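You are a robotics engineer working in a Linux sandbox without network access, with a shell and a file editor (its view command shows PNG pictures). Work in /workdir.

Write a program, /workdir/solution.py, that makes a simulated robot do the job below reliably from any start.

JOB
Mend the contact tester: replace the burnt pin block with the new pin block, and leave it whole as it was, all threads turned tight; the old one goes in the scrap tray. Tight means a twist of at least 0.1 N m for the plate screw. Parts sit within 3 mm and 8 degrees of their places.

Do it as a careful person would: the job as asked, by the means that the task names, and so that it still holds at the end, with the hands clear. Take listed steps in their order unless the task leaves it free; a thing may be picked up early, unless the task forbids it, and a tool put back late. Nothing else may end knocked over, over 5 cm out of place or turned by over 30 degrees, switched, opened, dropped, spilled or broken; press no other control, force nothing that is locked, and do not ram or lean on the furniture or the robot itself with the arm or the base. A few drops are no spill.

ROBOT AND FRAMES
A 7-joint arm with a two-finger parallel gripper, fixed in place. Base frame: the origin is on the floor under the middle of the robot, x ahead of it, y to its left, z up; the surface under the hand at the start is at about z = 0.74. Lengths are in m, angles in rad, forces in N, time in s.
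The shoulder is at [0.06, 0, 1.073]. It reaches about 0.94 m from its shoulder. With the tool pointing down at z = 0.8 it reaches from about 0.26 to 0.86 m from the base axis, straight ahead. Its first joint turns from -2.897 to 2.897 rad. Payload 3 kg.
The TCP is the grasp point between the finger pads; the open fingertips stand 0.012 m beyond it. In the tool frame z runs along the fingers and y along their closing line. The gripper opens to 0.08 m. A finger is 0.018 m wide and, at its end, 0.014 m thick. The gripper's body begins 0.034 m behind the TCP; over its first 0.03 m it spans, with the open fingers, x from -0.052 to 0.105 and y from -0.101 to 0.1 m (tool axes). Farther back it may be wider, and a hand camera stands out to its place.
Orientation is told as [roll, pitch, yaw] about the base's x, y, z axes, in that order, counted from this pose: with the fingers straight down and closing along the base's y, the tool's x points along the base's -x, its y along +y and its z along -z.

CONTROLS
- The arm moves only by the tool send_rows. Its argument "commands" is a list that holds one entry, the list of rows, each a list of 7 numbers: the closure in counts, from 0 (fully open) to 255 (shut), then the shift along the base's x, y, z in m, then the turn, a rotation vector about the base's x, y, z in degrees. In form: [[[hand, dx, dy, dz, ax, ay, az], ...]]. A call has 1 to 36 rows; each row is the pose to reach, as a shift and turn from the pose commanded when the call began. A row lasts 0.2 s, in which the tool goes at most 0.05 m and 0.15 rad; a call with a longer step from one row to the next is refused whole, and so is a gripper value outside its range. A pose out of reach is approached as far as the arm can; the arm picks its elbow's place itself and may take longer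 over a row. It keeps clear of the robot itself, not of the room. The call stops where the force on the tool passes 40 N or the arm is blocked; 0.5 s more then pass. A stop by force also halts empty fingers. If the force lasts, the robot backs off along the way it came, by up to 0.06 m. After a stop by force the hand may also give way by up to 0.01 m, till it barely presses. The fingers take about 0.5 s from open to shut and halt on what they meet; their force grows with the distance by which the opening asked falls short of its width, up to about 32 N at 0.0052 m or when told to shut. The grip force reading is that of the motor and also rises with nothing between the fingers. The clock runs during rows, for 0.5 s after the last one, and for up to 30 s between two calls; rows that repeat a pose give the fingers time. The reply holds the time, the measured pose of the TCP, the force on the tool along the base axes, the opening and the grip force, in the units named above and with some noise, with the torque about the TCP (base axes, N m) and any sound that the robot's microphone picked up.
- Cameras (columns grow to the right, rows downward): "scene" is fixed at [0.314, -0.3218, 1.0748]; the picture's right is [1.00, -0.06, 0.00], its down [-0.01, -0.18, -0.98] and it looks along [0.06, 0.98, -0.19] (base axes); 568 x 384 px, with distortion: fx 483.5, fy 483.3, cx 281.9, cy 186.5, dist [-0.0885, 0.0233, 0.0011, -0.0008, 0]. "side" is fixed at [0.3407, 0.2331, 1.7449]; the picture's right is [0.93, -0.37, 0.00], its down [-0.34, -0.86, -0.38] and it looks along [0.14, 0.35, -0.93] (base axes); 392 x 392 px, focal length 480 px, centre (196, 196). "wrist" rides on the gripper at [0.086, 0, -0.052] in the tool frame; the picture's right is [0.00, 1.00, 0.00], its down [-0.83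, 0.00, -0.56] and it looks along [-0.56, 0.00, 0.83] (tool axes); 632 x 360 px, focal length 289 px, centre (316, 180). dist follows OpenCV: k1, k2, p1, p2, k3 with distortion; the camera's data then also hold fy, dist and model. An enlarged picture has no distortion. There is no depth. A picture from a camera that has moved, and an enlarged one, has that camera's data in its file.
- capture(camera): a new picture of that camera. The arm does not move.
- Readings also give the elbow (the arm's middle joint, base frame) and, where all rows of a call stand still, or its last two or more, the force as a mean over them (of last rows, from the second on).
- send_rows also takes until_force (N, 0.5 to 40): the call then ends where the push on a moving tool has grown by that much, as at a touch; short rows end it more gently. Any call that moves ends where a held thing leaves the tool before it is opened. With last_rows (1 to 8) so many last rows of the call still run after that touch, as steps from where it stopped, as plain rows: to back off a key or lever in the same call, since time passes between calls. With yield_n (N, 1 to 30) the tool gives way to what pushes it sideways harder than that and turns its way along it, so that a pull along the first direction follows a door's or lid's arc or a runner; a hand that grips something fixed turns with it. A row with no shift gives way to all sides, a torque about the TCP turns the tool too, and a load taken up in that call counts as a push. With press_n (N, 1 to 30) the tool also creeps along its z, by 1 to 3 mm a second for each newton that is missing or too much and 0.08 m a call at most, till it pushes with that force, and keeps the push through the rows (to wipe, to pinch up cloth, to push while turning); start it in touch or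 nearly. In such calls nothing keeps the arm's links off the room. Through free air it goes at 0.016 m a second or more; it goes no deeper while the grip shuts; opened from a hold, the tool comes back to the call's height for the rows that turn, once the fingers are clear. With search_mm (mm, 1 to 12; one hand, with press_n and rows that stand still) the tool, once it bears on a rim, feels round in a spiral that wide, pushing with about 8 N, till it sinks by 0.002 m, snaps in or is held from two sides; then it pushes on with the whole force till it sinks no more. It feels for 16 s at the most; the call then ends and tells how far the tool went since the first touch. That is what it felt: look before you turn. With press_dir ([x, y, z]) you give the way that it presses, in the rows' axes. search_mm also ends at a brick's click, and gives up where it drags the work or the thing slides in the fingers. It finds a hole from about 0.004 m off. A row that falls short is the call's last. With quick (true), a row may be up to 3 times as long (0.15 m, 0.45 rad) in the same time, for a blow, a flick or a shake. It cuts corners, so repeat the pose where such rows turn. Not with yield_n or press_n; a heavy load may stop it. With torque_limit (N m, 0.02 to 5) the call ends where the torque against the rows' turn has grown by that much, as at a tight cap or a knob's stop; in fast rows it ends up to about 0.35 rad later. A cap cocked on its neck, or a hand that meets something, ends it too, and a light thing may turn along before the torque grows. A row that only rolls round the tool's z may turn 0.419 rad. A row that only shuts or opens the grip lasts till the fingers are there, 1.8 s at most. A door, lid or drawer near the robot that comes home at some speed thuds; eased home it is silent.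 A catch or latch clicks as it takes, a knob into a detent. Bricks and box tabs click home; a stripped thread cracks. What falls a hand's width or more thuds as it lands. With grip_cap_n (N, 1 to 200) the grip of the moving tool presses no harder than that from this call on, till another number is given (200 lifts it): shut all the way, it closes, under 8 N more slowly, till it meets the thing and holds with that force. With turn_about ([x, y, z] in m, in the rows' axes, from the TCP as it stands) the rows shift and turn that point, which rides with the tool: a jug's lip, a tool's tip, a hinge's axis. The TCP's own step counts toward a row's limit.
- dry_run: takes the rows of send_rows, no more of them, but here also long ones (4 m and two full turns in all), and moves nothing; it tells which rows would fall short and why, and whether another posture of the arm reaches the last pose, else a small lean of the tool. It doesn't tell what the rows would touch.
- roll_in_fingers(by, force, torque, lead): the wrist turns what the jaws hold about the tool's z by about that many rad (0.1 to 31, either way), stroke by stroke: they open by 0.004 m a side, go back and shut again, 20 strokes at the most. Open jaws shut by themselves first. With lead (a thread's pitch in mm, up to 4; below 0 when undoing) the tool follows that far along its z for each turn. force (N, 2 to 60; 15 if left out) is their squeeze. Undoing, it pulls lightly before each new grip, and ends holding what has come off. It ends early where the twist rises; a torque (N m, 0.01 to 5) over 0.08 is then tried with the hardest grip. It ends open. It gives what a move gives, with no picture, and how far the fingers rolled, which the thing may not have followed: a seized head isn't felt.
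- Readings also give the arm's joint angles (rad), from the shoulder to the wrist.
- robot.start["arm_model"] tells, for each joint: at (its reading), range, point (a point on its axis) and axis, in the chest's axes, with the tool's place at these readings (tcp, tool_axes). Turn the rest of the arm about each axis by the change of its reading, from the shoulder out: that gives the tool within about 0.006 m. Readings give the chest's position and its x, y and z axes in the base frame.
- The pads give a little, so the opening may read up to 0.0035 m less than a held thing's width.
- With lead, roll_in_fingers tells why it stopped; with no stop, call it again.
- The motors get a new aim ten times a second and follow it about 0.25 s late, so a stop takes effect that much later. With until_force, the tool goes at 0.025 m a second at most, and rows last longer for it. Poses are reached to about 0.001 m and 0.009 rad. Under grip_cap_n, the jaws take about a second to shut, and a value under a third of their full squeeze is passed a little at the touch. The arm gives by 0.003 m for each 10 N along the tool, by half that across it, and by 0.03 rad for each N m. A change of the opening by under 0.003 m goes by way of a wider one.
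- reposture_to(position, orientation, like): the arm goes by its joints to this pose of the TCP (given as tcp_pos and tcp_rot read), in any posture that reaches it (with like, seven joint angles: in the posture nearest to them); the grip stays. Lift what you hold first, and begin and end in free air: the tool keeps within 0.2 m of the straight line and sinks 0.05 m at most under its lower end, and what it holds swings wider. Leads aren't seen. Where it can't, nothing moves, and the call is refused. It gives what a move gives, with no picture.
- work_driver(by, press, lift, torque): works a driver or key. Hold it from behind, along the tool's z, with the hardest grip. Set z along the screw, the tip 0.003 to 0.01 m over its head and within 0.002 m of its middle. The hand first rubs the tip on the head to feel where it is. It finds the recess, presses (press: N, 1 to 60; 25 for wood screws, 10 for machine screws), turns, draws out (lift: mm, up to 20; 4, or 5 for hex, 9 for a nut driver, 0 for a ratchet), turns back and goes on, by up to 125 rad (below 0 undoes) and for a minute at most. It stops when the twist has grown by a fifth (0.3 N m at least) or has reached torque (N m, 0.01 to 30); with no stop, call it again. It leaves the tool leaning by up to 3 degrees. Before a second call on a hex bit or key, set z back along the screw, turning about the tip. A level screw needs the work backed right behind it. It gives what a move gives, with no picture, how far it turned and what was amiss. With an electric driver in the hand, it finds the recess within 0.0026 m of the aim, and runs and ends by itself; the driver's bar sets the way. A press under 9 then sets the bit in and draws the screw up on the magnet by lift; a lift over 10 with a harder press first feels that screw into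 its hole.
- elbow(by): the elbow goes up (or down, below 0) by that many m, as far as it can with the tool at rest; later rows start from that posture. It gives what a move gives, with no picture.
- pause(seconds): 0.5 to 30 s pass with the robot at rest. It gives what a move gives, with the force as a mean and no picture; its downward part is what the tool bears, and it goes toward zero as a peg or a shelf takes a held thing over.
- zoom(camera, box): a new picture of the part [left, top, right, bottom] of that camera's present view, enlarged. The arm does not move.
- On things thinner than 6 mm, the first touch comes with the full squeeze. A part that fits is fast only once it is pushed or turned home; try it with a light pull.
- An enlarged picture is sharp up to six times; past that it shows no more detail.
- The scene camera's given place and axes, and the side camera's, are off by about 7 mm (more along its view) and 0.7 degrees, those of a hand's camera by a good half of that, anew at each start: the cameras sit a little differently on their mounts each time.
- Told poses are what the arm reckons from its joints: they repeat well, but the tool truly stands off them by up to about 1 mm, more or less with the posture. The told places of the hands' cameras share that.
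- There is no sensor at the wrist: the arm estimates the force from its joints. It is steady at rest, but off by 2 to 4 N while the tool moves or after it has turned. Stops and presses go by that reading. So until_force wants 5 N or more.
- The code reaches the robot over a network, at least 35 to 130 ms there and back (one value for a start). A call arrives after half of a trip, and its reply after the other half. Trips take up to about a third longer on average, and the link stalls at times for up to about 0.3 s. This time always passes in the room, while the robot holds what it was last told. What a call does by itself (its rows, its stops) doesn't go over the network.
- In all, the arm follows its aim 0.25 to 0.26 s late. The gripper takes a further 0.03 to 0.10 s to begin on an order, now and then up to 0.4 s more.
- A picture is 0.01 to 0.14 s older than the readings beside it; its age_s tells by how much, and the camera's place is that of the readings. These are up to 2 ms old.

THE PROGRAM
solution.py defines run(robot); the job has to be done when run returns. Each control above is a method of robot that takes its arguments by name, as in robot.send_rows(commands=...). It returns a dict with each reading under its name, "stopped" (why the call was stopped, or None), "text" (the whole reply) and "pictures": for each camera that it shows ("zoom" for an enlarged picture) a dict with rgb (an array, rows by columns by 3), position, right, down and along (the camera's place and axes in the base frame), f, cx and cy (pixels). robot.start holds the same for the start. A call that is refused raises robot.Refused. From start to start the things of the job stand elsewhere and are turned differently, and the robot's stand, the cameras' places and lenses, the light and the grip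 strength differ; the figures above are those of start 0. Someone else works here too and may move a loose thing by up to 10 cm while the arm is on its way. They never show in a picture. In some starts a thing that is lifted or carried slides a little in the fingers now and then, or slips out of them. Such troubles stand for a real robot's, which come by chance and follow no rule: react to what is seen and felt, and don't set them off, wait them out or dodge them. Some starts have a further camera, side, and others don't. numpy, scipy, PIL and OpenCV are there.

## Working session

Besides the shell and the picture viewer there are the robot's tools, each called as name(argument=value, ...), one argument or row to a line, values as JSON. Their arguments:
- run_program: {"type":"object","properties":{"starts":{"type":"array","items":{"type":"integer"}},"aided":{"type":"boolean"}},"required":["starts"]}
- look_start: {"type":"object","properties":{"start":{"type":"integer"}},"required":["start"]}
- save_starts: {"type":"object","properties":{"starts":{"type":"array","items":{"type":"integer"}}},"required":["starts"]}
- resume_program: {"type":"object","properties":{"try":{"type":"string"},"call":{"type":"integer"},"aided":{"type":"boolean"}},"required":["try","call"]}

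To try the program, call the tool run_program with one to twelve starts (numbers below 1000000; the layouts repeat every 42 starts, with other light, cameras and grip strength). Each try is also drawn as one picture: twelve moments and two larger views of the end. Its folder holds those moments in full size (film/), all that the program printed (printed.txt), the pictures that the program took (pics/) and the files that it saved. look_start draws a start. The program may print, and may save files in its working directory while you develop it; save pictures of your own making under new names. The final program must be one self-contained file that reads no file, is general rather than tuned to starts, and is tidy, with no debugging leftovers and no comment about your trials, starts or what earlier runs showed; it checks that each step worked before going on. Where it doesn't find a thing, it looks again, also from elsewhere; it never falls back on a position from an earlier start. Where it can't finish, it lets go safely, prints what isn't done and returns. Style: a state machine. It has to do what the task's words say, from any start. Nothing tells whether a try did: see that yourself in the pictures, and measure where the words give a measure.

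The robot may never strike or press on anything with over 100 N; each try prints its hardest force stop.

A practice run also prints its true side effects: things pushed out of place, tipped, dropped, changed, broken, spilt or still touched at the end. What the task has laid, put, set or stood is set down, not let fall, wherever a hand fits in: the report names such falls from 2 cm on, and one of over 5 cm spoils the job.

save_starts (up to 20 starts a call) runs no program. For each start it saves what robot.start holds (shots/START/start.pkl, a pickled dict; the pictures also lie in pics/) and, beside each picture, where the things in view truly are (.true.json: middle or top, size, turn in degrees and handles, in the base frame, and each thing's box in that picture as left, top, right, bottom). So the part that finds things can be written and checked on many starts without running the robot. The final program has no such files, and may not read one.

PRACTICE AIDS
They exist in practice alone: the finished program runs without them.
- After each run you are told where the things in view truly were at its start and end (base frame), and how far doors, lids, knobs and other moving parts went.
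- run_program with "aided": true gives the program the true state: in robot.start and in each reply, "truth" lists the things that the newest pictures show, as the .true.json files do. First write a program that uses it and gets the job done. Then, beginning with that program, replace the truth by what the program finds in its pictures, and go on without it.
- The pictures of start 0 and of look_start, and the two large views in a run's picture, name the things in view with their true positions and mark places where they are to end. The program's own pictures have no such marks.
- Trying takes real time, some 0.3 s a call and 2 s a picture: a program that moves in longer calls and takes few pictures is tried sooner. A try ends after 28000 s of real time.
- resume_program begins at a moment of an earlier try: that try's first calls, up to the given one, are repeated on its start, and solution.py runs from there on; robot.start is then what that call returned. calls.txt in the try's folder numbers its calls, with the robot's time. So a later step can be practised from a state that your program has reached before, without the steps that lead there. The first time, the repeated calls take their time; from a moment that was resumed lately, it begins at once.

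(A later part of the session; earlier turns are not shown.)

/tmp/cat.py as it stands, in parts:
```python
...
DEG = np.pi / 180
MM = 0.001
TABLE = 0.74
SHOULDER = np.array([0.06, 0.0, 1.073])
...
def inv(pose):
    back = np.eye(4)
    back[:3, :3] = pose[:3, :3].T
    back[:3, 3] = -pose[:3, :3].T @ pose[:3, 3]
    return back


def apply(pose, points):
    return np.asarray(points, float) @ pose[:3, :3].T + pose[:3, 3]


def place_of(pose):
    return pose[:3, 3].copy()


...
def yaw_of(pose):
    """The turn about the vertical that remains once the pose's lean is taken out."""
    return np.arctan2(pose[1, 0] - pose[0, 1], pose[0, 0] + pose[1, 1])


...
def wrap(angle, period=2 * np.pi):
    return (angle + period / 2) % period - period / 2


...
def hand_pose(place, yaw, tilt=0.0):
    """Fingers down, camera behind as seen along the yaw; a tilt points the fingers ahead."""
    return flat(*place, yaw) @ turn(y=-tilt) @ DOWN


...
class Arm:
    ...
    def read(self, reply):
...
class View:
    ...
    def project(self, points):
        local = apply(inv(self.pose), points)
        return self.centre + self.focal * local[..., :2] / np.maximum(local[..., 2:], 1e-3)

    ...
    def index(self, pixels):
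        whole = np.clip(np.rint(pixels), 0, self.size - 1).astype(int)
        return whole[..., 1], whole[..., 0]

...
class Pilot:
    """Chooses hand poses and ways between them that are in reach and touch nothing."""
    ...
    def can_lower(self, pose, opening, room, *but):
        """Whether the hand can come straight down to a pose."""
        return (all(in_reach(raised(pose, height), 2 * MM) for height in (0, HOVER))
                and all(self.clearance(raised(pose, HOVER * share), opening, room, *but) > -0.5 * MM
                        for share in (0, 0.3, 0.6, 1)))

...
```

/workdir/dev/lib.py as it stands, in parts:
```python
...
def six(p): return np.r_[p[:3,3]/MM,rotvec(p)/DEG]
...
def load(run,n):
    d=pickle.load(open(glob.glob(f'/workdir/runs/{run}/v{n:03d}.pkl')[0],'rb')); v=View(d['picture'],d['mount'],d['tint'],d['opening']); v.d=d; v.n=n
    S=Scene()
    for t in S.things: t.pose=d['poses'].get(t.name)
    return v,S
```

View /workdir/pics/a.png

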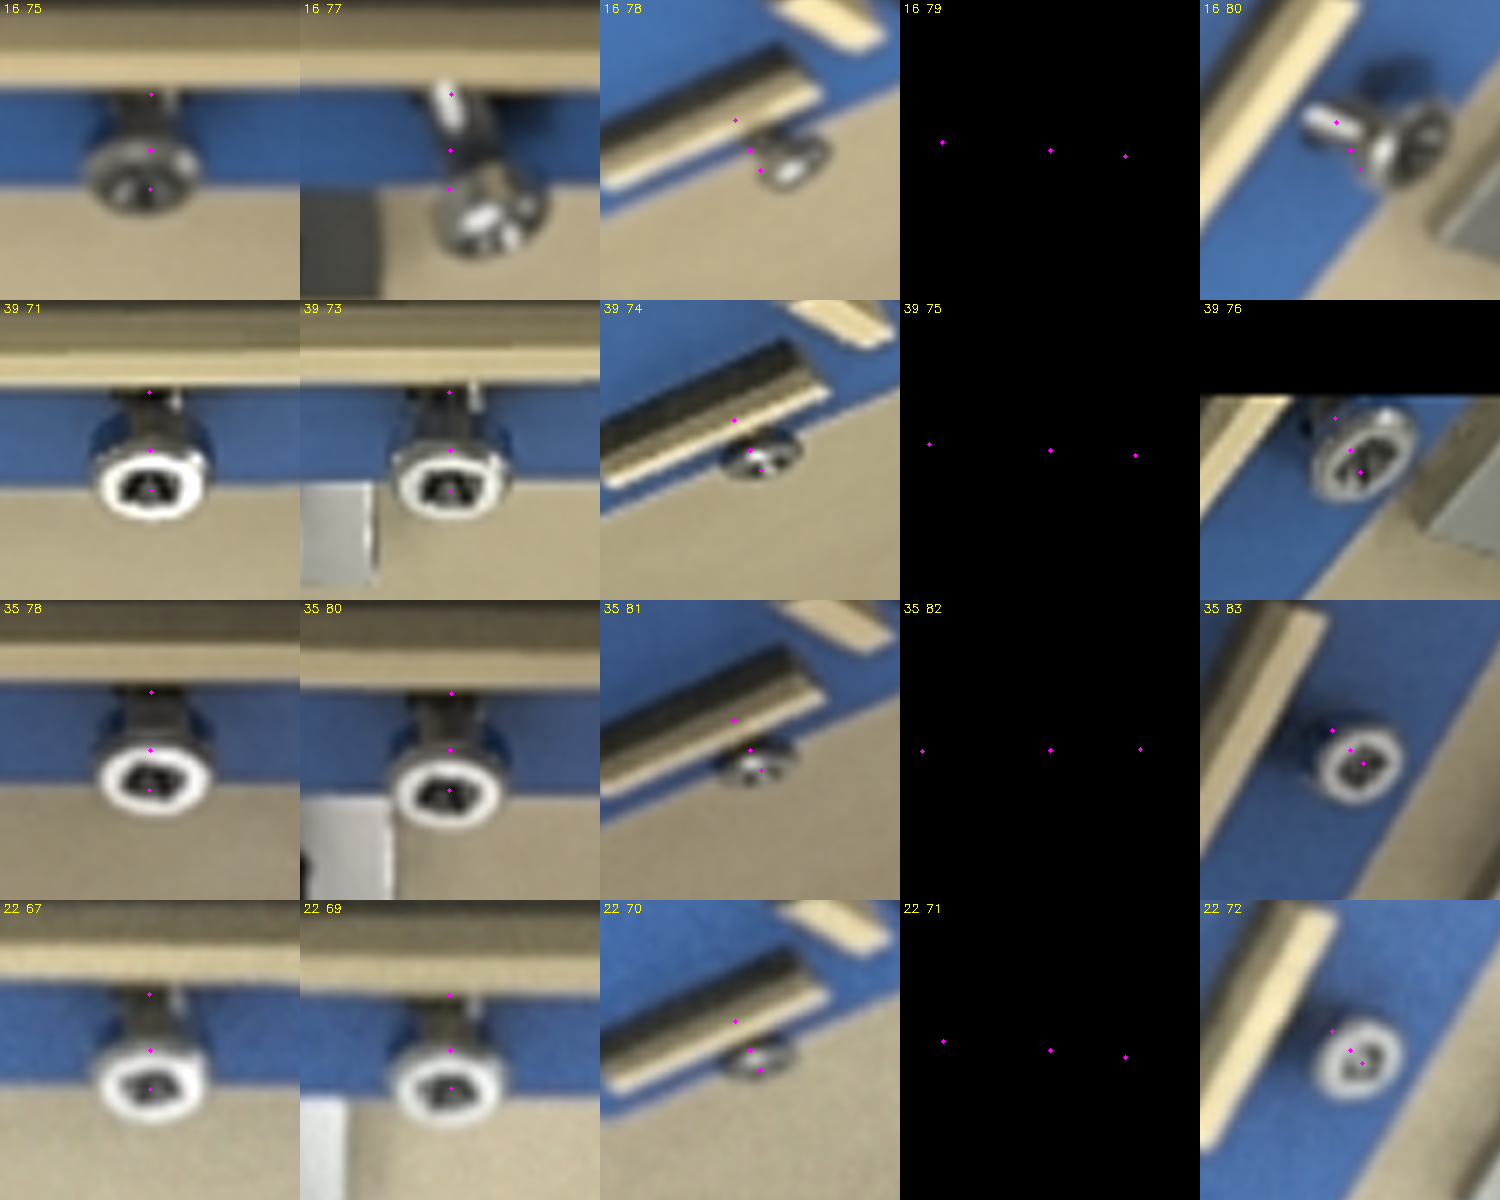

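```bash
cd /workdir/dev; cat > t21.py <<'E'
from lib import *
from scipy.optimize import least_squares
obs={77:(490-300,218),78:(795-600,165),80:(1410-1200,145)}
vs=[]
for k,q in obs.items():
    v,S=load('023_start16',k); P=S.base.pose@S.seats[S.nest]
    c=v.project(apply(P,np.array([-72,0,16])*MM)); vs.append((v,c+(np.array(q)-150)/7))
r=least_squares(lambda x:np.concatenate([v.project(apply(S.base.pose,x*MM))-p for v,p in vs]),[-72,0,98]); print(r.x,r.fun)
E
python t21.py; ../M 023_16 684 700 | cut -c1-120; ls ../runs | tr '\n' ' '; ls ../runs/007*/ | tr '\n' ' '
```

```text
[-76.07  -3.69  97.76] [ 0.15 -0.31  0.22  0.03  0.06  0.45]
 684.6 [ -6. -0.4 152. ] y179.9 l[ 0.1 -0.1] F [ 0.1 1.1 -2. ] T-0.02 o57.8 
 684.6 PIC 76 f289 bias [ 0.7 0.8 -0.1]
 684.6 FIT 76 nest plate 0.72 [ -0.3 -0.5 138.5] y-0.3 l[-0. -0.2]
 684.6 HOLD nest plate [-0.2 0.1 -0.1] [-0.1 -0. 0.1] origin [-0.2 0.2 -0.1]
 684.6 > [ -5.9 0.1 105.6] y-179.9 l[0.1 0.1] 17 {'uf': 10} gap51
 689.0 [ -5.8 0.5 105.7] y179.8 l[ 0.1 -0.2] F [ 1.8 -1.2 -1.9] T-0.05 o57.8 
 689.0 > [-5.9 0.1 90.1] y-179.9 l[0.1 0.1] 21 {'uf': 8} gap51
 693.8 [-5.8 0.4 92. ] y179.8 l[ 0.1 -0.3] F [-1.4 0.1 3.7] T0.09 o57.8 
 693.8 LOWER ('nest plate', '[ 0.2 0.2 78.5] y-0.3 l[-0. -0.4]')
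 693.8 > [-5.8 0.4 92. ] y179.8 l[ 0.1 -0.3] 2 gap72
 694.9 [-5.7 0.4 89.8] y-179.6 l[ 0.1 -0.2] F [-1. 0.7 0.3] T0.12 o72.7 
 694.9 > [-5.7 0.4 92.8] y-179.6 l[ 0.1 -0.2] 5 {'uf': 12} gap72
 696.5 [-5.6 0.6 92.9] y-179.6 l[ 0.2 -0.2] F [-1.2 -0.9 -0.6] T-0.09 o72.7 
 696.5 > [ -5.7 0.4 149.8] y-179.6 l[ 0.1 -0.2] 13 {'uf': 12} gap72
 699.7 [ -6.1 0.3 150.1] y-179.6 l[ 0.1 -0.2] F [ 1.6 1.6 -0.1] T-0.04 o72.7 
 699.7 PIC 77 f289 bias [0.9 0.6 0.1]
 699.7 FIT 77 nest plate 0.66 [ 0.4 0.4 78. ] y-0.2 l[0. 0.]
 699.7 PUT_TOGETHER => STATE TIGHTEN_SCREWS cpu1.2
 699.7 > [252.5 -15.8 265.4] y120.1 l[20.6 11.9] 22 gap72
003_start37 004_start37 005_start37 006_start37 007_start37 008_start37 009_start37 010_start37 011_start37 012_start4 013_start0 013_start10 013_start18 013_start19 013_start25 013_start28 013_start3 013_start34 013_start38 013_start39 013_start5 013_start7 014_start38 015_start0 015_start10 015_start18 015_start25 015_start34 015_start39 015_start5 015_start7 016_start37 017_start37 017_start38 017_start4 018_start37 019_start37 019_start38 019_start4 020_start0 020_start1 020_start2 020_start3 021_start28 021_start37 021_start39 022_start0 023_start16 023_start18 023_start20 023_start22 023_start34 023_start35 023_start36 023_start38 023_start39 023_start4 023_start5 023_start7 a0.pkl a0.png a1.pkl a1.png a2.pkl a2.png calls.txt e0.pkl e0.png e1.pkl e1.png e2.pkl e2.png e3.pkl e3.png e4.pkl e4.png e5.pkl e5.png e6.pkl e6.png e7.pkl e7.png e8.pkl e8.png e9.pkl e9.png film film.png k0.pkl k0.png k1.pkl k1.png k2.pkl k2.png k3.pkl k3.png k3s.pkl k3s.png k4.pkl k4.png pics printed.txt solution.py sp0a.pkl sp0a.png sp0b.pkl sp0b.png sp0c.pkl sp0c.png sp0d.pkl sp0d.png sp1a.pkl sp1a.png sp1b.pkl sp1b.png sp1c.pkl sp1c.png sp1d.pkl sp1d.png 
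```

```bash
cd /workdir; ./L 023_18 | awk '$1>380' | grep -v "FIT" | head -60; echo; ./L 023_38 | awk '$1>380' | grep -v FIT | head -24; ./L 023_18 'leaflet|rack' | head -5;  ./L 023_38 'leaflet|rack' | head -5
```

```text
 382.7 TAKE_APART => STATE SCRAP_BURNT_BLOCK cpu1.2
 382.7 CHOOSE_GRASP (array([ 0. , 0. , 19.5]), (179.0), (0.0), (0.036000000000000004, 0.05))
 405.1 HOLD burnt pin block [-0.6 -0.3 -0.3] [ 0.1 0.8 -0.1] origin [-0.3 -0.3 -0.3]
 413.7 LOWER ('burnt pin block', '[200.4 -60. 4.6] y-94.3 l[-0.1 -0.2]')
 420.0 SCRAP_BURNT_BLOCK => STATE PUT_TOGETHER cpu1.5
 420.0 SETBACK there is no way to take hold of the new pin block as it lies
 428.4 LOCATE ('[202.8 69.3 6. ] y-81.0 l[-1.3 -0.9]', 'red', '[202.7 69.4 0.1] y0.1 l[0. 0.]')
 428.4 CHOOSE_GRASP (array([ 0., 0., 199.]), (179.0), (11.0), (0.042, 0.056))
 481.5 RIGHT_WAY_ROUND ('0.45', '[-21.6 93. -0.6] y136.8 l[0.6 1. ]')
 481.5 RAKE_PART => STATE RAKE_PART cpu3.6
 499.6 RUN ('HUNT 0.48', '[ 25.9 -14.1 61.1] y-171.6 l[-110.7 -3. ]') cpu4.4
 522.0 RIGHT_WAY_ROUND ('0.10', '[26. 0.8 51.7] y172.6 l[72. -3.4]')
 555.1 RIGHT_WAY_ROUND ('0.44', '[-20.5 92.1 -0.4] y-43.8 l[-1.1 -1. ]')
 579.9 RIGHT_WAY_ROUND ('0.44', '[-20.6 92.1 -0.2] y135.9 l[-1.6 -1.3]')
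 604.5 RIGHT_WAY_ROUND ('0.60', '[-21. 92.4 -0.1] y-43.6 l[-1.2 -0.8]')
 671.6 RIGHT_WAY_ROUND ('0.59', '[-34.6 105.6 -1.1] y-39.6 l[0.5 0.4]')
 671.6 RAKE_PART => STATE RAKE_PART cpu341.9
 739.7 RIGHT_WAY_ROUND ('0.45', '[-50.7 119.5 0.3] y-43.4 l[5.5 9.8]')
 739.7 RAKE_PART => STATE RAKE_PART cpu331.7
 758.3 RUN ('HUNT 0.66', '[ 2.3 210.1 33.6] y-104.5 l[-20. 8.3]') cpu6.8
 780.7 RIGHT_WAY_ROUND ('0.38', '[ 1.5 210.7 32.2] y75.6 l[-19.5 7.9]')
 802.5 RIGHT_WAY_ROUND ('0.35', '[ -66.6 -113.2 -3.7] y89.7 l[-2.3 -4.4]')
 832.2 RIGHT_WAY_ROUND ('0.66', '[-48.1 118.5 -0.7] y136.9 l[1.3 0. ]')
 901.5 RIGHT_WAY_ROUND ('0.63', '[-62.3 106.3 -1. ] y-50.4 l[ 1.4 -0.4]')
 901.5 RAKE_PART => STATE RAKE_PART cpu271.9
 971.7 RIGHT_WAY_ROUND ('0.44', '[-79.4 94.5 -0.8] y128.6 l[7.1 7.9]')
 971.7 RAKE_PART => STATE RAKE_PART cpu152.3
 990.5 RUN ('HUNT 0.38', '[-48.7 197.8 47.2] y74.0 l[-17.9 4. ]') cpu6.7
1014.5 RIGHT_WAY_ROUND ('0.29', '[-48.8 197.6 48.7] y73.7 l[-12.5 4.7]')
1061.0 RIGHT_WAY_ROUND ('0.48', '[-80.9 94. -1.3] y-51.8 l[ 5.5 11.6]')
1089.2 RIGHT_WAY_ROUND ('0.47', '[-78.1 91.8 -2.7] y-51.4 l[-2.5 2. ]')
1114.2 RIGHT_WAY_ROUND ('0.47', '[-79.7 94.5 -0.9] y-52.4 l[7. 7.9]')
1114.2 SETBACK the new pin block is not to be seen
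1133.3 RUN ('HUNT 0.48', '[-51.5 204.9 42.4] y70.8 l[-67.6 29.9]') cpu6.6
1154.5 RIGHT_WAY_ROUND ('0.20', '[-50.9 204.4 43.7] y80.0 l[-69.3 27.9]')
1200.4 RIGHT_WAY_ROUND ('0.42', '[-78.7 94. -1.2] y-51.8 l[5.3 4.8]')
1229.1 RIGHT_WAY_ROUND ('0.64', '[-77.2 92.1 -0.8] y-51.6 l[-0.6 -0.5]')
1297.3 RIGHT_WAY_ROUND ('0.37', '[-95.7 80.7 -3.4] y-51.6 l[ 2.8 11.1]')
1297.3 RAKE_PART => STATE RAKE_PART cpu94.0
1315.5 RUN ('HUNT 0.35', '[-48.4 205.8 52.1] y-105.6 l[ 46.9 -18.6]') cpu6.5
1339.2 RIGHT_WAY_ROUND ('0.24', '[-46.8 204.5 54.4] y-106.5 l[ 50.1 -15.3]')
1384.8 RIGHT_WAY_ROUND ('0.39', '[-93.9 80.2 -2.1] y-51.3 l[0.6 5.1]')
1414.1 RIGHT_WAY_ROUND ('0.41', '[-94. 81.5 -2. ] y-51.9 l[6.6 5.7]')
1438.8 RIGHT_WAY_ROUND ('0.61', '[-92. 79.5 -0.9] y-52.3 l[-1.6 -0.8]')
1500.7 RIGHT_WAY_ROUND ('0.54', '[-107.9 66.7 -1.6] y128.1 l[-1.5 -0.4]')
1500.7 RAKE_PART => STATE RAKE_PART cpu57.2
1541.2 RIGHT_WAY_ROUND ('0.49', '[-121.3 56.2 -1.3] y-55.0 l[ 1.2 -1. ]')
1541.2 RAKE_PART => STATE RAKE_PART cpu2.7
1558.0 RUN ('HUNT 0.49', '[-107.5 213. 15. ] y-13.9 l[ 64.2 -16. ]') cpu6.1
1580.0 RIGHT_WAY_ROUND ('0.32', '[-107.7 211.3 14.1] y-11.2 l[ 59.9 -17. ]')
1602.3 RIGHT_WAY_ROUND ('0.43', '[-121.9 56.4 -1.2] y124.6 l[1.6 1.7]')
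1639.8 RIGHT_WAY_ROUND ('0.44', '[-121.8 57.2 -1. ] y125.0 l[ 4.2 -0.3]')
1670.4 RIGHT_WAY_ROUND ('0.47', '[-121.7 55.9 -1.8] y125.2 l[0.6 1. ]')
1670.4 SETBACK the new pin block is not to be seen
1687.3 RUN ('HUNT 0.41', '[-107.1 200.6 21. ] y-93.6 l[38.9 24.9]') cpu6.4
1711.0 RIGHT_WAY_ROUND ('0.28', '[-107.3 198.3 22.2] y-91.8 l[33.8 25. ]')
1732.7 RIGHT_WAY_ROUND ('0.47', '[-122.9 56.8 -2.2] y-54.8 l[3. 4.7]')
1770.2 RIGHT_WAY_ROUND ('0.41', '[-121.3 55.5 -1.2] y124.0 l[-1. -0.8]')
1799.4 RIGHT_WAY_ROUND ('0.48', '[-122. 57.2 -1.8] y124.7 l[4.7 0.6]')
1799.4 SETBACK the new pin block is not to be seen

 383.4 LOWER ('second spacer', '[-160. -109.4 -0.5] y0.1 l[-0.1 -0.4]')
 390.7 TAKE_APART => STATE TAKE_APART
 395.1 CHOOSE_GRASP (array([-4. , 0. , 13.2]), (179.0), (0.0), (0.04, 0.054))
 414.8 HOLD keeper plate [ 0.5 0. -0. ] [-0. -0.5 0.1] origin [0.4 0. 0. ]
 424.5 LOWER ('keeper plate', '[ -0.6 -229.9 0. ] y-0.0 l[-0.1 -0.2]')
 431.3 TAKE_APART => STATE SCRAP_BURNT_BLOCK cpu1.2
 431.3 CHOOSE_GRASP (array([ 0. , 0. , 19.5]), (179.0), (0.0), (0.036000000000000004, 0.05))
 451.9 HOLD burnt pin block [-1. -0.1 3.1] [-0. 1.1 0. ] origin [-0.6 -0.1 3. ]
 460.1 LOWER ('burnt pin block', '[201. -58. 3.6] y-94.5 l[-0.2 -0.2]')
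 465.9 SCRAP_BURNT_BLOCK => STATE PUT_TOGETHER cpu1.3
 465.9 SETBACK there is no way to take hold of the new pin block as it lies
 473.1 LOCATE ('[202.4 69.9 5.1] y-87.8 l[-1.3 0.3]', 'red', '[202.8 70. -0.8] y-0.1 l[0. 0.]')
 473.1 CHOOSE_GRASP (array([ 0., 0., 199.]), (179.0), (19.0), (0.042, 0.056))
 553.1 RIGHT_WAY_ROUND ('0.85', '[ 50.2 121.2 -0.7] y1.8 l[ 0.7 -0.3]')
 553.1 RAKE_PART => STATE RAKE_PART cpu24.1
 553.1 SETBACK there is no way to get at the new pin block
 553.1 SETBACK there is no way to get at the new pin block
 553.1 SETBACK there is no way to get at the new pin block
 553.1 SETBACK there is no way to get at the new pin block
 553.1 SETBACK there is no way to get at the new pin block
 553.1 SETBACK there is no way to get at the new pin block
 589.7 HOLD electric driver [ 1.4 -0.1 -0.5] [-0. -0.6 -0. ] origin [-0.5 -0. 0.2]
 599.1 LOWER ('electric driver', '[202.9 70. 52.6] y-82.4 l[-0.1 -0. ]')
 6.9 FIT 3 rack 0.79 [201.9 69.5 1.4] y0.3 l[0. 0.]
 6.9 FIT 3 rack 0.22 [144.9 -33.1 1.4] y72.9 l[0. 0.]
 6.9 FIT 3 leaflet 0.61 [ 74.9 179. 2.4] y-3.8 l[60.4 -4. ]
 6.9 FIT 3 leaflet 0.15 [-70. 65.7 2.4] y-172.4 l[-60. -7.9]
 35.9 FIT 11 driver rack 0.84 [202.6 69.7 0.1] y0.0 l[0. 0.]
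 9.2 FIT 3 rack 0.84 [203.1 69.5 0.8] y0.3 l[0. 0.]
 9.2 FIT 3 rack 0.24 [ 49.2 -25. 0.8] y180.0 l[0. 0.]
 9.2 FIT 3 leaflet 0.63 [-88.5 247.4 1.8] y2.3 l[60.5 2.4]
 9.2 FIT 3 leaflet 0.34 [-72.6 54.3 1.8] y-164.9 l[-58.4 -15.8]
 9.2 FIT 3 leaflet 0.44 [ 13.3 251.6 1.8] y2.3 l[60.5 2.4]
```

```bash
cd /workdir; python - <<'E'
import cv2,glob,numpy as np
ims=[]
for s,ks in [(18,(0,8,11)),(38,(0,8,11))]:
    fs=sorted(glob.glob(f'runs/023_start{s}/film/*.png'))
    for k in ks: 
        im=cv2.imread(fs[k]); cv2.putText(im,fs[k][-22:],(3,12),0,.4,(0,255,255)); ims.append(im)
print(ims[0].shape)
cv2.imwrite('pics/a.png',np.vstack([np.hstack(ims[:3]),np.hstack(ims[3:])]))
E
```

```text
(400, 640, 3)
```

View /workdir/pics/a.png

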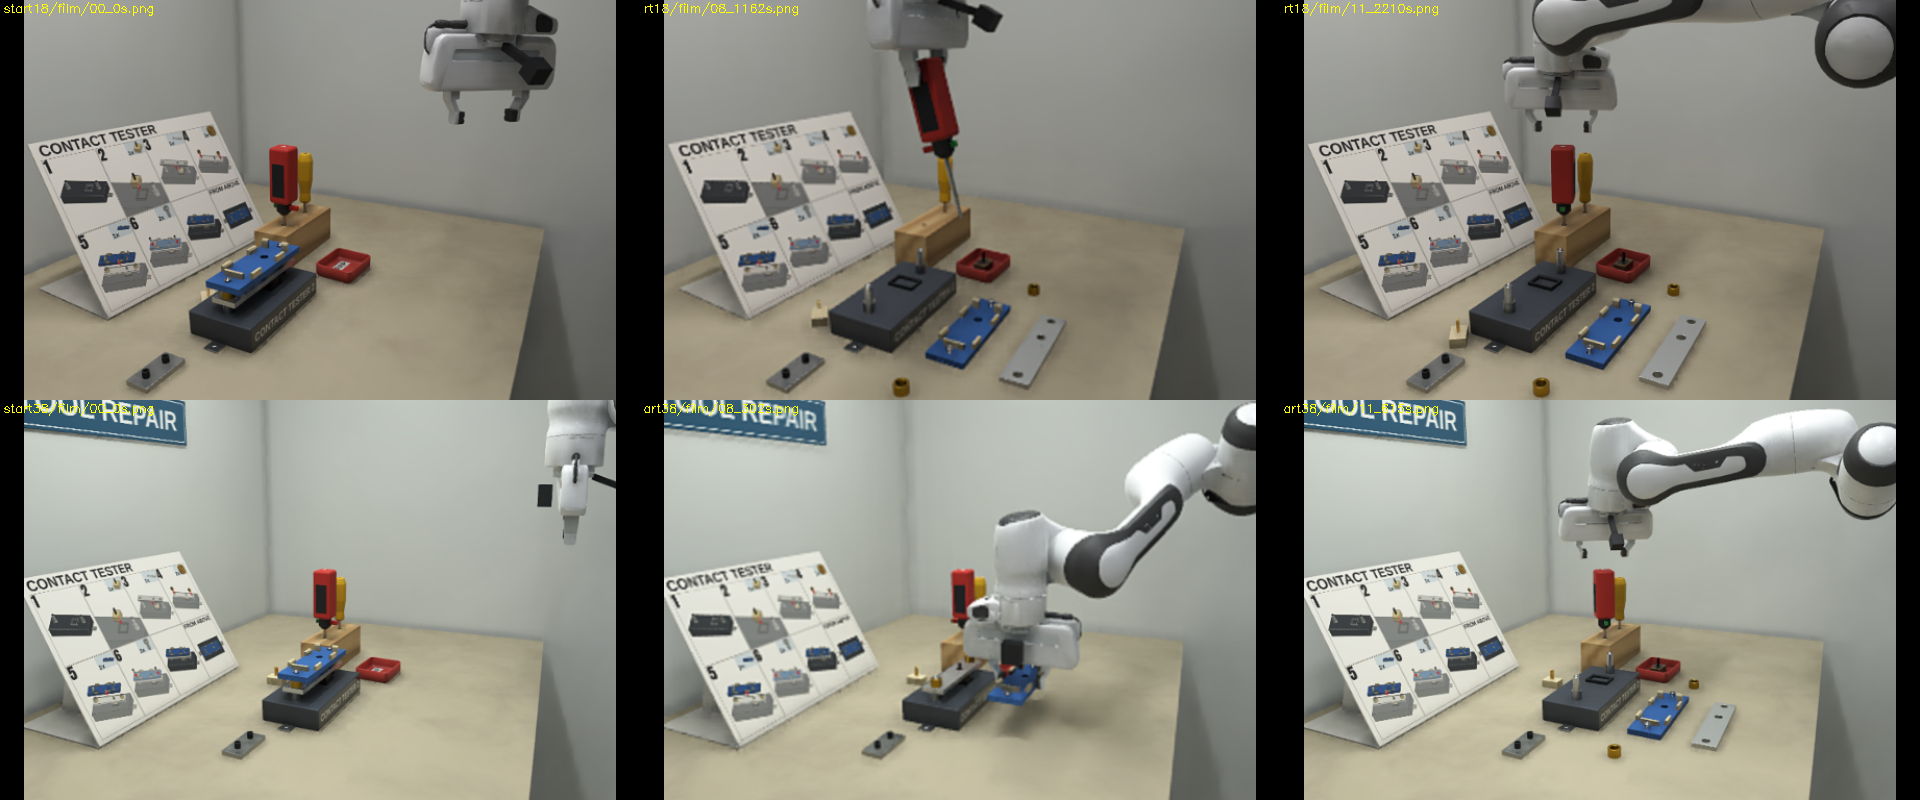

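```bash
cd /workdir/dev; cat t11.py | head -30; ls ../shots | tr '\n' ' '; ls ../shots/5 ../shots/5/pics; python - <<'E'
import json,glob
for f in glob.glob('/workdir/shots/5/pics/*.true.json'):
    d=json.load(open(f)); print(f); 
    for t in (d if isinstance(d,list) else d.get('things',d)): print('  ',str(t)[:200])
E
cat ../runs/023_start5/printed.txt; tail -3 ../runs/023_start5/log.txt; ls ../runs/023_start5
```

```text
from lib import *
class A: held=None; opening=.042
def setup(run,n):
    v,S=load(run,n); a=A(); P=Pilot(S,a); return v,S,a,P,Rake(S,a,P,None,None)
rng=np.random.default_rng(0)
def rk(S,a,P,D,part):
    for i in range(8):
        t=time.time(); a.held=S.driver; a.hold=inv(hand_pose((0,0,.199),np.pi,28*DEG))
        if P.can_take(part,part.pose,PLAYS[2]): print('handy'); return
        for tip,tr,out in D.strokes(part):
            h=D.hand_for(part,tip,tr)
            if h is not None:
                part.pose=out@turn(z=rng.normal()*8*DEG); print(apply(inv(S.base.pose),tip)/MM, six(inv(S.base.pose)@part.pose).round(),tilt_of(h@a.hold)//DEG,'%.1f'%(time.time()-t)); break
        else: print('none'); return
if __name__=='__main__':
  for k in range(3):
    v,S,a,P,D=setup('019_start38',52); rk(S,a,P,D,S.fresh)
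    a.held=None
    try: g=P.choose_grasp(S.fresh,[(0,S.base.pose@S.seats[S.fresh]@turn(z=y)) for y in (0,np.pi)]); print(six(g[0]@DOWN),g[1:])
    except Awkward: print('AWK')
  v,S,a,P,D=setup('019_start4',80)
  for vv in (-127,-110,-95,-86):
    S.nest.pose=S.base.pose@shift(0,vv*MM,0); print(vv); rk(S,a,P,D,S.nest)
0 1 10 11 12 13 14 15 16 17 18 19 2 20 21 22 23 24 25 26 27 28 29 3 30 31 32 33 34 35 36 37 38 39 4 5 6 7 8 9 ../shots/5:
pics
start.pkl

../shots/5/pics:
000_scene.json
000_scene.png
000_scene.true.json
000_side.json
000_side.png
000_side.true.json
000_wrist.json
000_wrist.png
000_wrist.true.json
/workdir/shots/5/pics/000_wrist.true.json
   {'name': 'new pin block', 'centre': [0.675, 0.515, 0.758], 'size': [0.024, 0.036, 0.036], 'yaw': 125.0, 'tilt': 0, 'foot_top_z': [0.74, 0.776], 'box': [334, 296, 349, 309]}
   {'name': 'keeper plate', 'centre': [0.549, 0.472, 0.8], 'size': [0.172, 0.04, 0.008], 'yaw': -45.0, 'tilt': 0, 'foot_top_z': [0.796, 0.804], 'box': [279, 249, 366, 298]}
   {'name': 'brass spacer', 'centre': [0.499, 0.523, 0.811], 'size': [0.02, 0.02, 0.014], 'yaw': -45.0, 'tilt': 0, 'foot_top_z': [0.804, 0.818]}
   {'name': 'nest plate', 'centre': [0.549, 0.472, 0.831], 'size': [0.172, 0.058, 0.025], 'yaw': -45.0, 'tilt': 0, 'foot_top_z': [0.818, 0.843], 'box': [273, 256, 371, 322]}
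   {'name': 'plate screw', 'centre': [0.499, 0.523, 0.822], 'size': [0.011, 0.011, 0.02], 'yaw': -45.0, 'tilt': 0, 'foot_top_z': [0.812, 0.832], 'box': [349, 272, 356, 278]}
   {'name': 'burnt pin block', 'centre': [0.566, 0.455, 0.798], 'size': [0.024, 0.036, 0.036], 'yaw': -45.0, 'tilt': 0, 'foot_top_z': [0.78, 0.816], 'box': [299, 270, 312, 280]}
   {'name': 'scrap tray', 'top': [0.648, 0.288, 0.744], 'size': [0.084, 0.069], 'yaw': -49.0}
   {'name': 'screw stand', 'centre': [0.433, 0.631, 0.749], 'size': [0.072, 0.036, 0.018], 'yaw': -45.0, 'tilt': 0, 'foot_top_z': [0.74, 0.758], 'box': [391, 188, 440, 225]}
/workdir/shots/5/pics/000_side.true.json
   {'name': 'new pin block', 'centre': [0.675, 0.515, 0.758], 'size': [0.024, 0.036, 0.036], 'yaw': 125.0, 'tilt': 0, 'foot_top_z': [0.74, 0.776], 'box': [179, 137, 191, 156]}
   {'name': 'keeper plate', 'centre': [0.549, 0.472, 0.8], 'size': [0.172, 0.04, 0.008], 'yaw': -45.0, 'tilt': 0, 'foot_top_z': [0.796, 0.804]}
   {'name': 'brass spacer', 'centre': [0.499, 0.523, 0.811], 'size': [0.02, 0.02, 0.014], 'yaw': -45.0, 'tilt': 0, 'foot_top_z': [0.804, 0.818]}
   {'name': 'nest plate', 'centre': [0.549, 0.472, 0.831], 'size': [0.172, 0.058, 0.025], 'yaw': -45.0, 'tilt': 0, 'foot_top_z': [0.818, 0.843], 'box': [114, 173, 210, 218]}
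   {'name': 'plate screw', 'centre': [0.499, 0.523, 0.822], 'size': [0.011, 0.011, 0.02], 'yaw': -45.0, 'tilt': 0, 'foot_top_z': [0.812, 0.832]}
   {'name': 'burnt pin block', 'centre': [0.566, 0.455, 0.798], 'size': [0.024, 0.036, 0.036], 'yaw': -45.0, 'tilt': 0, 'foot_top_z': [0.78, 0.816]}
   {'name': 'scrap tray', 'top': [0.648, 0.288, 0.744], 'size': [0.084, 0.069], 'yaw': -49.0}
   {'name': 'screw stand', 'centre': [0.433, 0.631, 0.749], 'size': [0.072, 0.036, 0.018], 'yaw': -45.0, 'tilt': 0, 'foot_top_z': [0.74, 0.758], 'box': [48, 195, 86, 218]}
/workdir/shots/5/pics/000_scene.true.json
   {'name': 'new pin block', 'centre': [0.675, 0.515, 0.758], 'size': [0.024, 0.036, 0.036], 'yaw': 125.0, 'tilt': 0, 'foot_top_z': [0.74, 0.776], 'box': [202, 275, 224, 296]}
   {'name': 'keeper plate', 'centre': [0.549, 0.472, 0.8], 'size': [0.172, 0.04, 0.008], 'yaw': -45.0, 'tilt': 0, 'foot_top_z': [0.796, 0.804], 'box': [220, 264, 285, 300]}
   {'name': 'brass spacer', 'centre': [0.499, 0.523, 0.811], 'size': [0.02, 0.02, 0.014], 'yaw': -45.0, 'tilt': 0, 'foot_top_z': [0.804, 0.818], 'box': [228, 285, 242, 293]}
   {'name': 'nest plate', 'centre': [0.549, 0.472, 0.831], 'size': [0.172, 0.058, 0.025], 'yaw': -45.0, 'tilt': 0, 'foot_top_z': [0.818, 0.843], 'box': [215, 246, 290, 287]}
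   {'name': 'plate screw', 'centre': [0.499, 0.523, 0.822], 'size': [0.011, 0.011, 0.02], 'yaw': -45.0, 'tilt': 0, 'foot_top_z': [0.812, 0.832], 'box': [232, 273, 239, 277]}
   {'name': 'burnt pin block', 'centre': [0.566, 0.455, 0.798], 'size': [0.024, 0.036, 0.036], 'yaw': -45.0, 'tilt': 0, 'foot_top_z': [0.78, 0.816], 'box': [262, 279, 273, 287]}
   {'name': 'scrap tray', 'top': [0.648, 0.288, 0.744], 'size': [0.084, 0.069], 'yaw': -49.0}
   {'name': 'screw stand', 'centre': [0.433, 0.631, 0.749], 'size': [0.072, 0.036, 0.018], 'yaw': -45.0, 'tilt': 0, 'foot_top_z': [0.74, 0.758], 'box': [149, 341, 201, 374]}
Trying to fit the new pin block, the keeper plate, the spacers and the nest plate: there is no way to take hold of the new pin block as it lies.
Trying to push a part out into the open: the new pin block is not to be seen.
Trying to push a part out into the open: the new pin block is not to be seen.
Trying to push a part out into the open: the new pin block is not to be seen.
Trying to push a part out into the open: there is no way to get at the new pin block.
Trying to push a part out into the open: there is no way to get at the new pin block.
Trying to push a part out into the open: there is no way to get at the new pin block.
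Trying to push a part out into the open: there is no way to get at the new pin block.
Trying to push a part out into the open: there is no way to get at the new pin block.
Trying to push a part out into the open: there is no way to get at the new pin block.
1417.0 SETBACK there is no way to get at the new pin block
1417.0 SETBACK there is no way to get at the new pin block
1417.0   > [203.1  70.1 286.2] y89.6 l[ 4.1 -0. ] 25  gap35
log.txt
pics
printed.txt
solution.py
v001.pkl
v002.pkl
v003.pkl
v004.pkl
v005.pkl
v006.pkl
v007.pkl
v008.pkl
v009.pkl
v010.pkl
v011.pkl
v012.pkl
v013.pkl
v014.pkl
v015.pkl
v016.pkl
v017.pkl
v018.pkl
v019.pkl
v020.pkl
v021.pkl
v022.pkl
v023.pkl
v024.pkl
v025.pkl
v026.pkl
v027.pkl
v028.pkl
v029.pkl
v030.pkl
v031.pkl
v032.pkl
v033.pkl
v034.pkl
v035.pkl
v036.pkl
v037.pkl
v038.pkl
v039.pkl
v040.pkl
v041.pkl
v042.pkl
v043.pkl
v044.pkl
v045.pkl
v046.pkl
v047.pkl
v048.pkl
v049.pkl
v050.pkl
v051.pkl
v052.pkl
v053.pkl
v054.pkl
v055.pkl
v056.pkl
v057.pkl
v058.pkl
v059.pkl
v060.pkl
v061.pkl
v062.pkl
v063.pkl
v064.pkl
v065.pkl
v066.pkl
v067.pkl
v068.pkl
v069.pkl
v070.pkl
v071.pkl
v072.pkl
v073.pkl
v074.pkl
v075.pkl
v076.pkl
v077.pkl
v078.pkl
v079.pkl
v080.pkl
v081.pkl
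v082.pkl
v083.pkl
v084.pkl
v085.pkl
v086.pkl
v087.pkl
v088.pkl
v089.pkl
v090.pkl
v091.pkl
v092.pkl
v093.pkl
v094.pkl
v095.pkl
v096.pkl
v097.pkl
v098.pkl
v099.pkl
v100.pkl
v101.pkl
v102.pkl
v103.pkl
v104.pkl
v105.pkl
v106.pkl
v107.pkl
v108.pkl
v109.pkl
v110.pkl
v111.pkl
v112.pkl
v113.pkl
v114.pkl
v115.pkl
v116.pkl
v117.pkl
v118.pkl
v119.pkl
v120.pkl
v121.pkl
v122.pkl
v123.pkl
v124.pkl
v125.pkl
v126.pkl
v127.pkl
v128.pkl
v129.pkl
v130.pkl
v131.pkl
v132.pkl
v133.pkl
v134.pkl
v135.pkl
v136.pkl
v137.pkl
v138.pkl
v139.pkl
v140.pkl
v141.pkl
v142.pkl
v143.pkl
v144.pkl
v145.pkl
v146.pkl
v147.pkl
v148.pkl
v149.pkl
v150.pkl
v151.pkl
v152.pkl
v153.pkl
v154.pkl
v155.pkl
v156.pkl
v157.pkl
v158.pkl
v159.pkl
v160.pkl
v161.pkl
v162.pkl
v163.pkl
v164.pkl
v165.pkl
v166.pkl
v167.pkl
v168.pkl
v169.pkl
v170.pkl
v171.pkl
v172.pkl
v173.pkl
v174.pkl
v175.pkl
v176.pkl
v177.pkl
v178.pkl
v179.pkl
v180.pkl
v181.pkl
v182.pkl
v183.pkl
v184.pkl
v185.pkl
v186.pkl
v187.pkl
v188.pkl
v189.pkl
v190.pkl
v191.pkl
v192.pkl
v193.pkl
v194.pkl
v195.pkl
v196.pkl
v197.pkl
v198.pkl
v199.pkl
v200.pkl
v201.pkl
v202.pkl
v203.pkl
v204.pkl
v205.pkl
v206.pkl
v207.pkl
v208.pkl
v209.pkl
v210.pkl
v211.pkl
v212.pkl
v213.pkl
v214.pkl
v215.pkl
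v216.pkl
v217.pkl
v218.pkl
v219.pkl
v220.pkl
v221.pkl
v222.pkl
v223.pkl
v224.pkl
v225.pkl
v226.pkl
v227.pkl
v228.pkl
v229.pkl
v230.pkl
v231.pkl
v232.pkl
v233.pkl
v234.pkl
v235.pkl
v236.pkl
v237.pkl
v238.pkl
v239.pkl
v240.pkl
v241.pkl
v242.pkl
v243.pkl
v244.pkl
v245.pkl
v246.pkl
v247.pkl
v248.pkl
v249.pkl
v250.pkl
v251.pkl
v252.pkl
v253.pkl
v254.pkl
v255.pkl
v256.pkl
v257.pkl
v258.pkl
v259.pkl
v260.pkl
v261.pkl
v262.pkl
v263.pkl
v264.pkl
v265.pkl
v266.pkl
v267.pkl
v268.pkl
```

```bash
cd /workdir/dev; ../L 023_5 | awk '$1>400' | grep -v FIT | grep -E "RIGHT|SETB" | head -14; cat > t22.py <<'E'
from lib import *
import re
class A: held=None; opening=.042
def setup(run):
    L=open(f'/workdir/runs/{run}/log.txt').read(); L=L[:L.index('STATE PUT_TOGETHER')]
    n=int(re.findall(r'PIC (\d+)',L)[-1]); v,S=load(run,n); a=A(); return v,S,a,Pilot(S,a)
if __name__=='__main__':
  for s in (5,18,38):
    v,S,a,P=setup(f'023_start{s}'); B=S.fresh.pose; print(s,six(inv(S.base.pose)@B),apply(inv(S.base.pose),SHOULDER)/MM)
    for tip in (3,9):
      print(' tip',tip)
      for yaw in range(-20,290,10):
        Y=yaw_of(S.base.pose)+yaw*DEG; sk=wrap(Y-yaw_of(B)-np.pi/2,np.pi)
        w=min((24+18*abs(np.sin(sk)))/max(abs(np.cos(sk)),1e-3),(36+18*abs(np.cos(sk)))/max(abs(np.sin(sk)),1e-3))*MM
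        ok=[]
        for t in range(-60,61,5):
            h=hand_pose([*place_of(B)[:2],TABLE+(tip+12*np.cos(t*DEG)+9*abs(np.sin(t*DEG)))*MM],Y,t*DEG)
            if P.can_lower(h,w+5*MM,1,S.fresh): ok.append(t)
        if ok: print('   yaw',yaw,'skew %.0f'%(sk/DEG),ok)
E
python t22.py
```

```text
 430.5 SETBACK there is no way to take hold of the new pin block as it lies
 490.6 RIGHT_WAY_ROUND ('0.22', '[ 55.3 108.6 -1.1] y169.4 l[-1.2 7.6]')
 525.8 RIGHT_WAY_ROUND ('0.48', '[19.8 -1.4 38.8] y0.4 l[ 1.5 32.8]')
 560.8 RIGHT_WAY_ROUND ('0.49', '[ 57.4 107.3 -1.6] y-10.5 l[-0.7 -0.4]')
 587.5 RIGHT_WAY_ROUND ('0.39', '[ 54.3 107.6 -1.2] y-10.3 l[1.7 8.4]')
 614.6 RIGHT_WAY_ROUND ('0.39', '[ 53.6 105.5 -1.5] y-10.0 l[-4. 10.8]')
 622.4 SETBACK the new pin block is not to be seen
 657.0 RIGHT_WAY_ROUND ('0.31', '[29. -1. 40.5] y0.8 l[ -3.4 -38.3]')
 692.9 RIGHT_WAY_ROUND ('0.45', '[ 54.4 107.5 -0.9] y170.4 l[ 1.6 10.1]')
 721.4 RIGHT_WAY_ROUND ('0.40', '[ 55.7 107.6 -1.1] y-10.0 l[1.1 4.7]')
 751.0 RIGHT_WAY_ROUND ('0.38', '[ 53.9 107.6 -2.6] y-10.2 l[2.5 9.8]')
 758.9 SETBACK the new pin block is not to be seen
 795.8 RIGHT_WAY_ROUND ('0.35', '[31.3 -0.1 40. ] y178.5 l[ 2.5 -37.1]')
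 822.1 RIGHT_WAY_ROUND ('0.24', '[ 64.1 -221.9 16.9] y-98.8 l[ 6. 95.1]')
5 [ 58.63 118.57  -0.32  -0.11  -0.27  -9.45] [ -14.72 -679.93  333.62]
 tip 3
   yaw 10 skew -71 [10, 15, 20]
   yaw 20 skew -61 [10, 15, 20]
   yaw 30 skew -51 [5, 10]
   yaw 40 skew -41 [5, 10]
   yaw 50 skew -31 [5, 10]
   yaw 110 skew 29 [5, 10]
   yaw 120 skew 39 [5, 10]
   yaw 130 skew 49 [5]
   yaw 190 skew -71 [-20, -15, -10]
   yaw 200 skew -61 [-20, -15, -10]
   yaw 210 skew -51 [-10, -5]
   yaw 220 skew -41 [-20, -15, -10, -5]
   yaw 230 skew -31 [-20, -15, -10, -5]
 tip 9
   yaw 10 skew -71 [10, 15, 20]
   yaw 20 skew -61 [5, 10, 15, 20, 25, 30]
   yaw 30 skew -51 [5, 10]
   yaw 40 skew -41 [5, 10]
   yaw 50 skew -31 [5, 10]
   yaw 110 skew 29 [5, 10]
   yaw 120 skew 39 [5, 10, 15]
   yaw 130 skew 49 [5, 10]
   yaw 190 skew -71 [-20, -15, -10]
   yaw 200 skew -61 [-30, -25, -20, -15, -10, -5]
   yaw 210 skew -51 [-10, -5]
   yaw 220 skew -41 [-20, -15, -10, -5]
   yaw 230 skew -31 [-25, -20, -15, -10, -5]
18 [-15.01  85.99  -0.01   0.57   1.38 134.08] [  85.71 -730.99  333.1 ]
 tip 3
   yaw 80 skew 36 [10]
   yaw 90 skew 46 [10]
   yaw 260 skew 36 [-20, -15, -10]
   yaw 270 skew 46 [-20, -15, -10]
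   yaw 280 skew 56 [-15, -10]
 tip 9
   yaw 80 skew 36 [10]
   yaw 90 skew 46 [10]
   yaw 100 skew 56 [10]
   yaw 250 skew 26 [-10]
   yaw 260 skew 36 [-25, -20, -15, -10]
   yaw 270 skew 46 [-25, -20, -15, -10]
   yaw 280 skew 56 [-20, -15, -10]
38 [  69.37  121.98    0.3    -0.9     0.53 -176.01] [ 145.74 -761.31  332.2 ]
 tip 3
 tip 9
```

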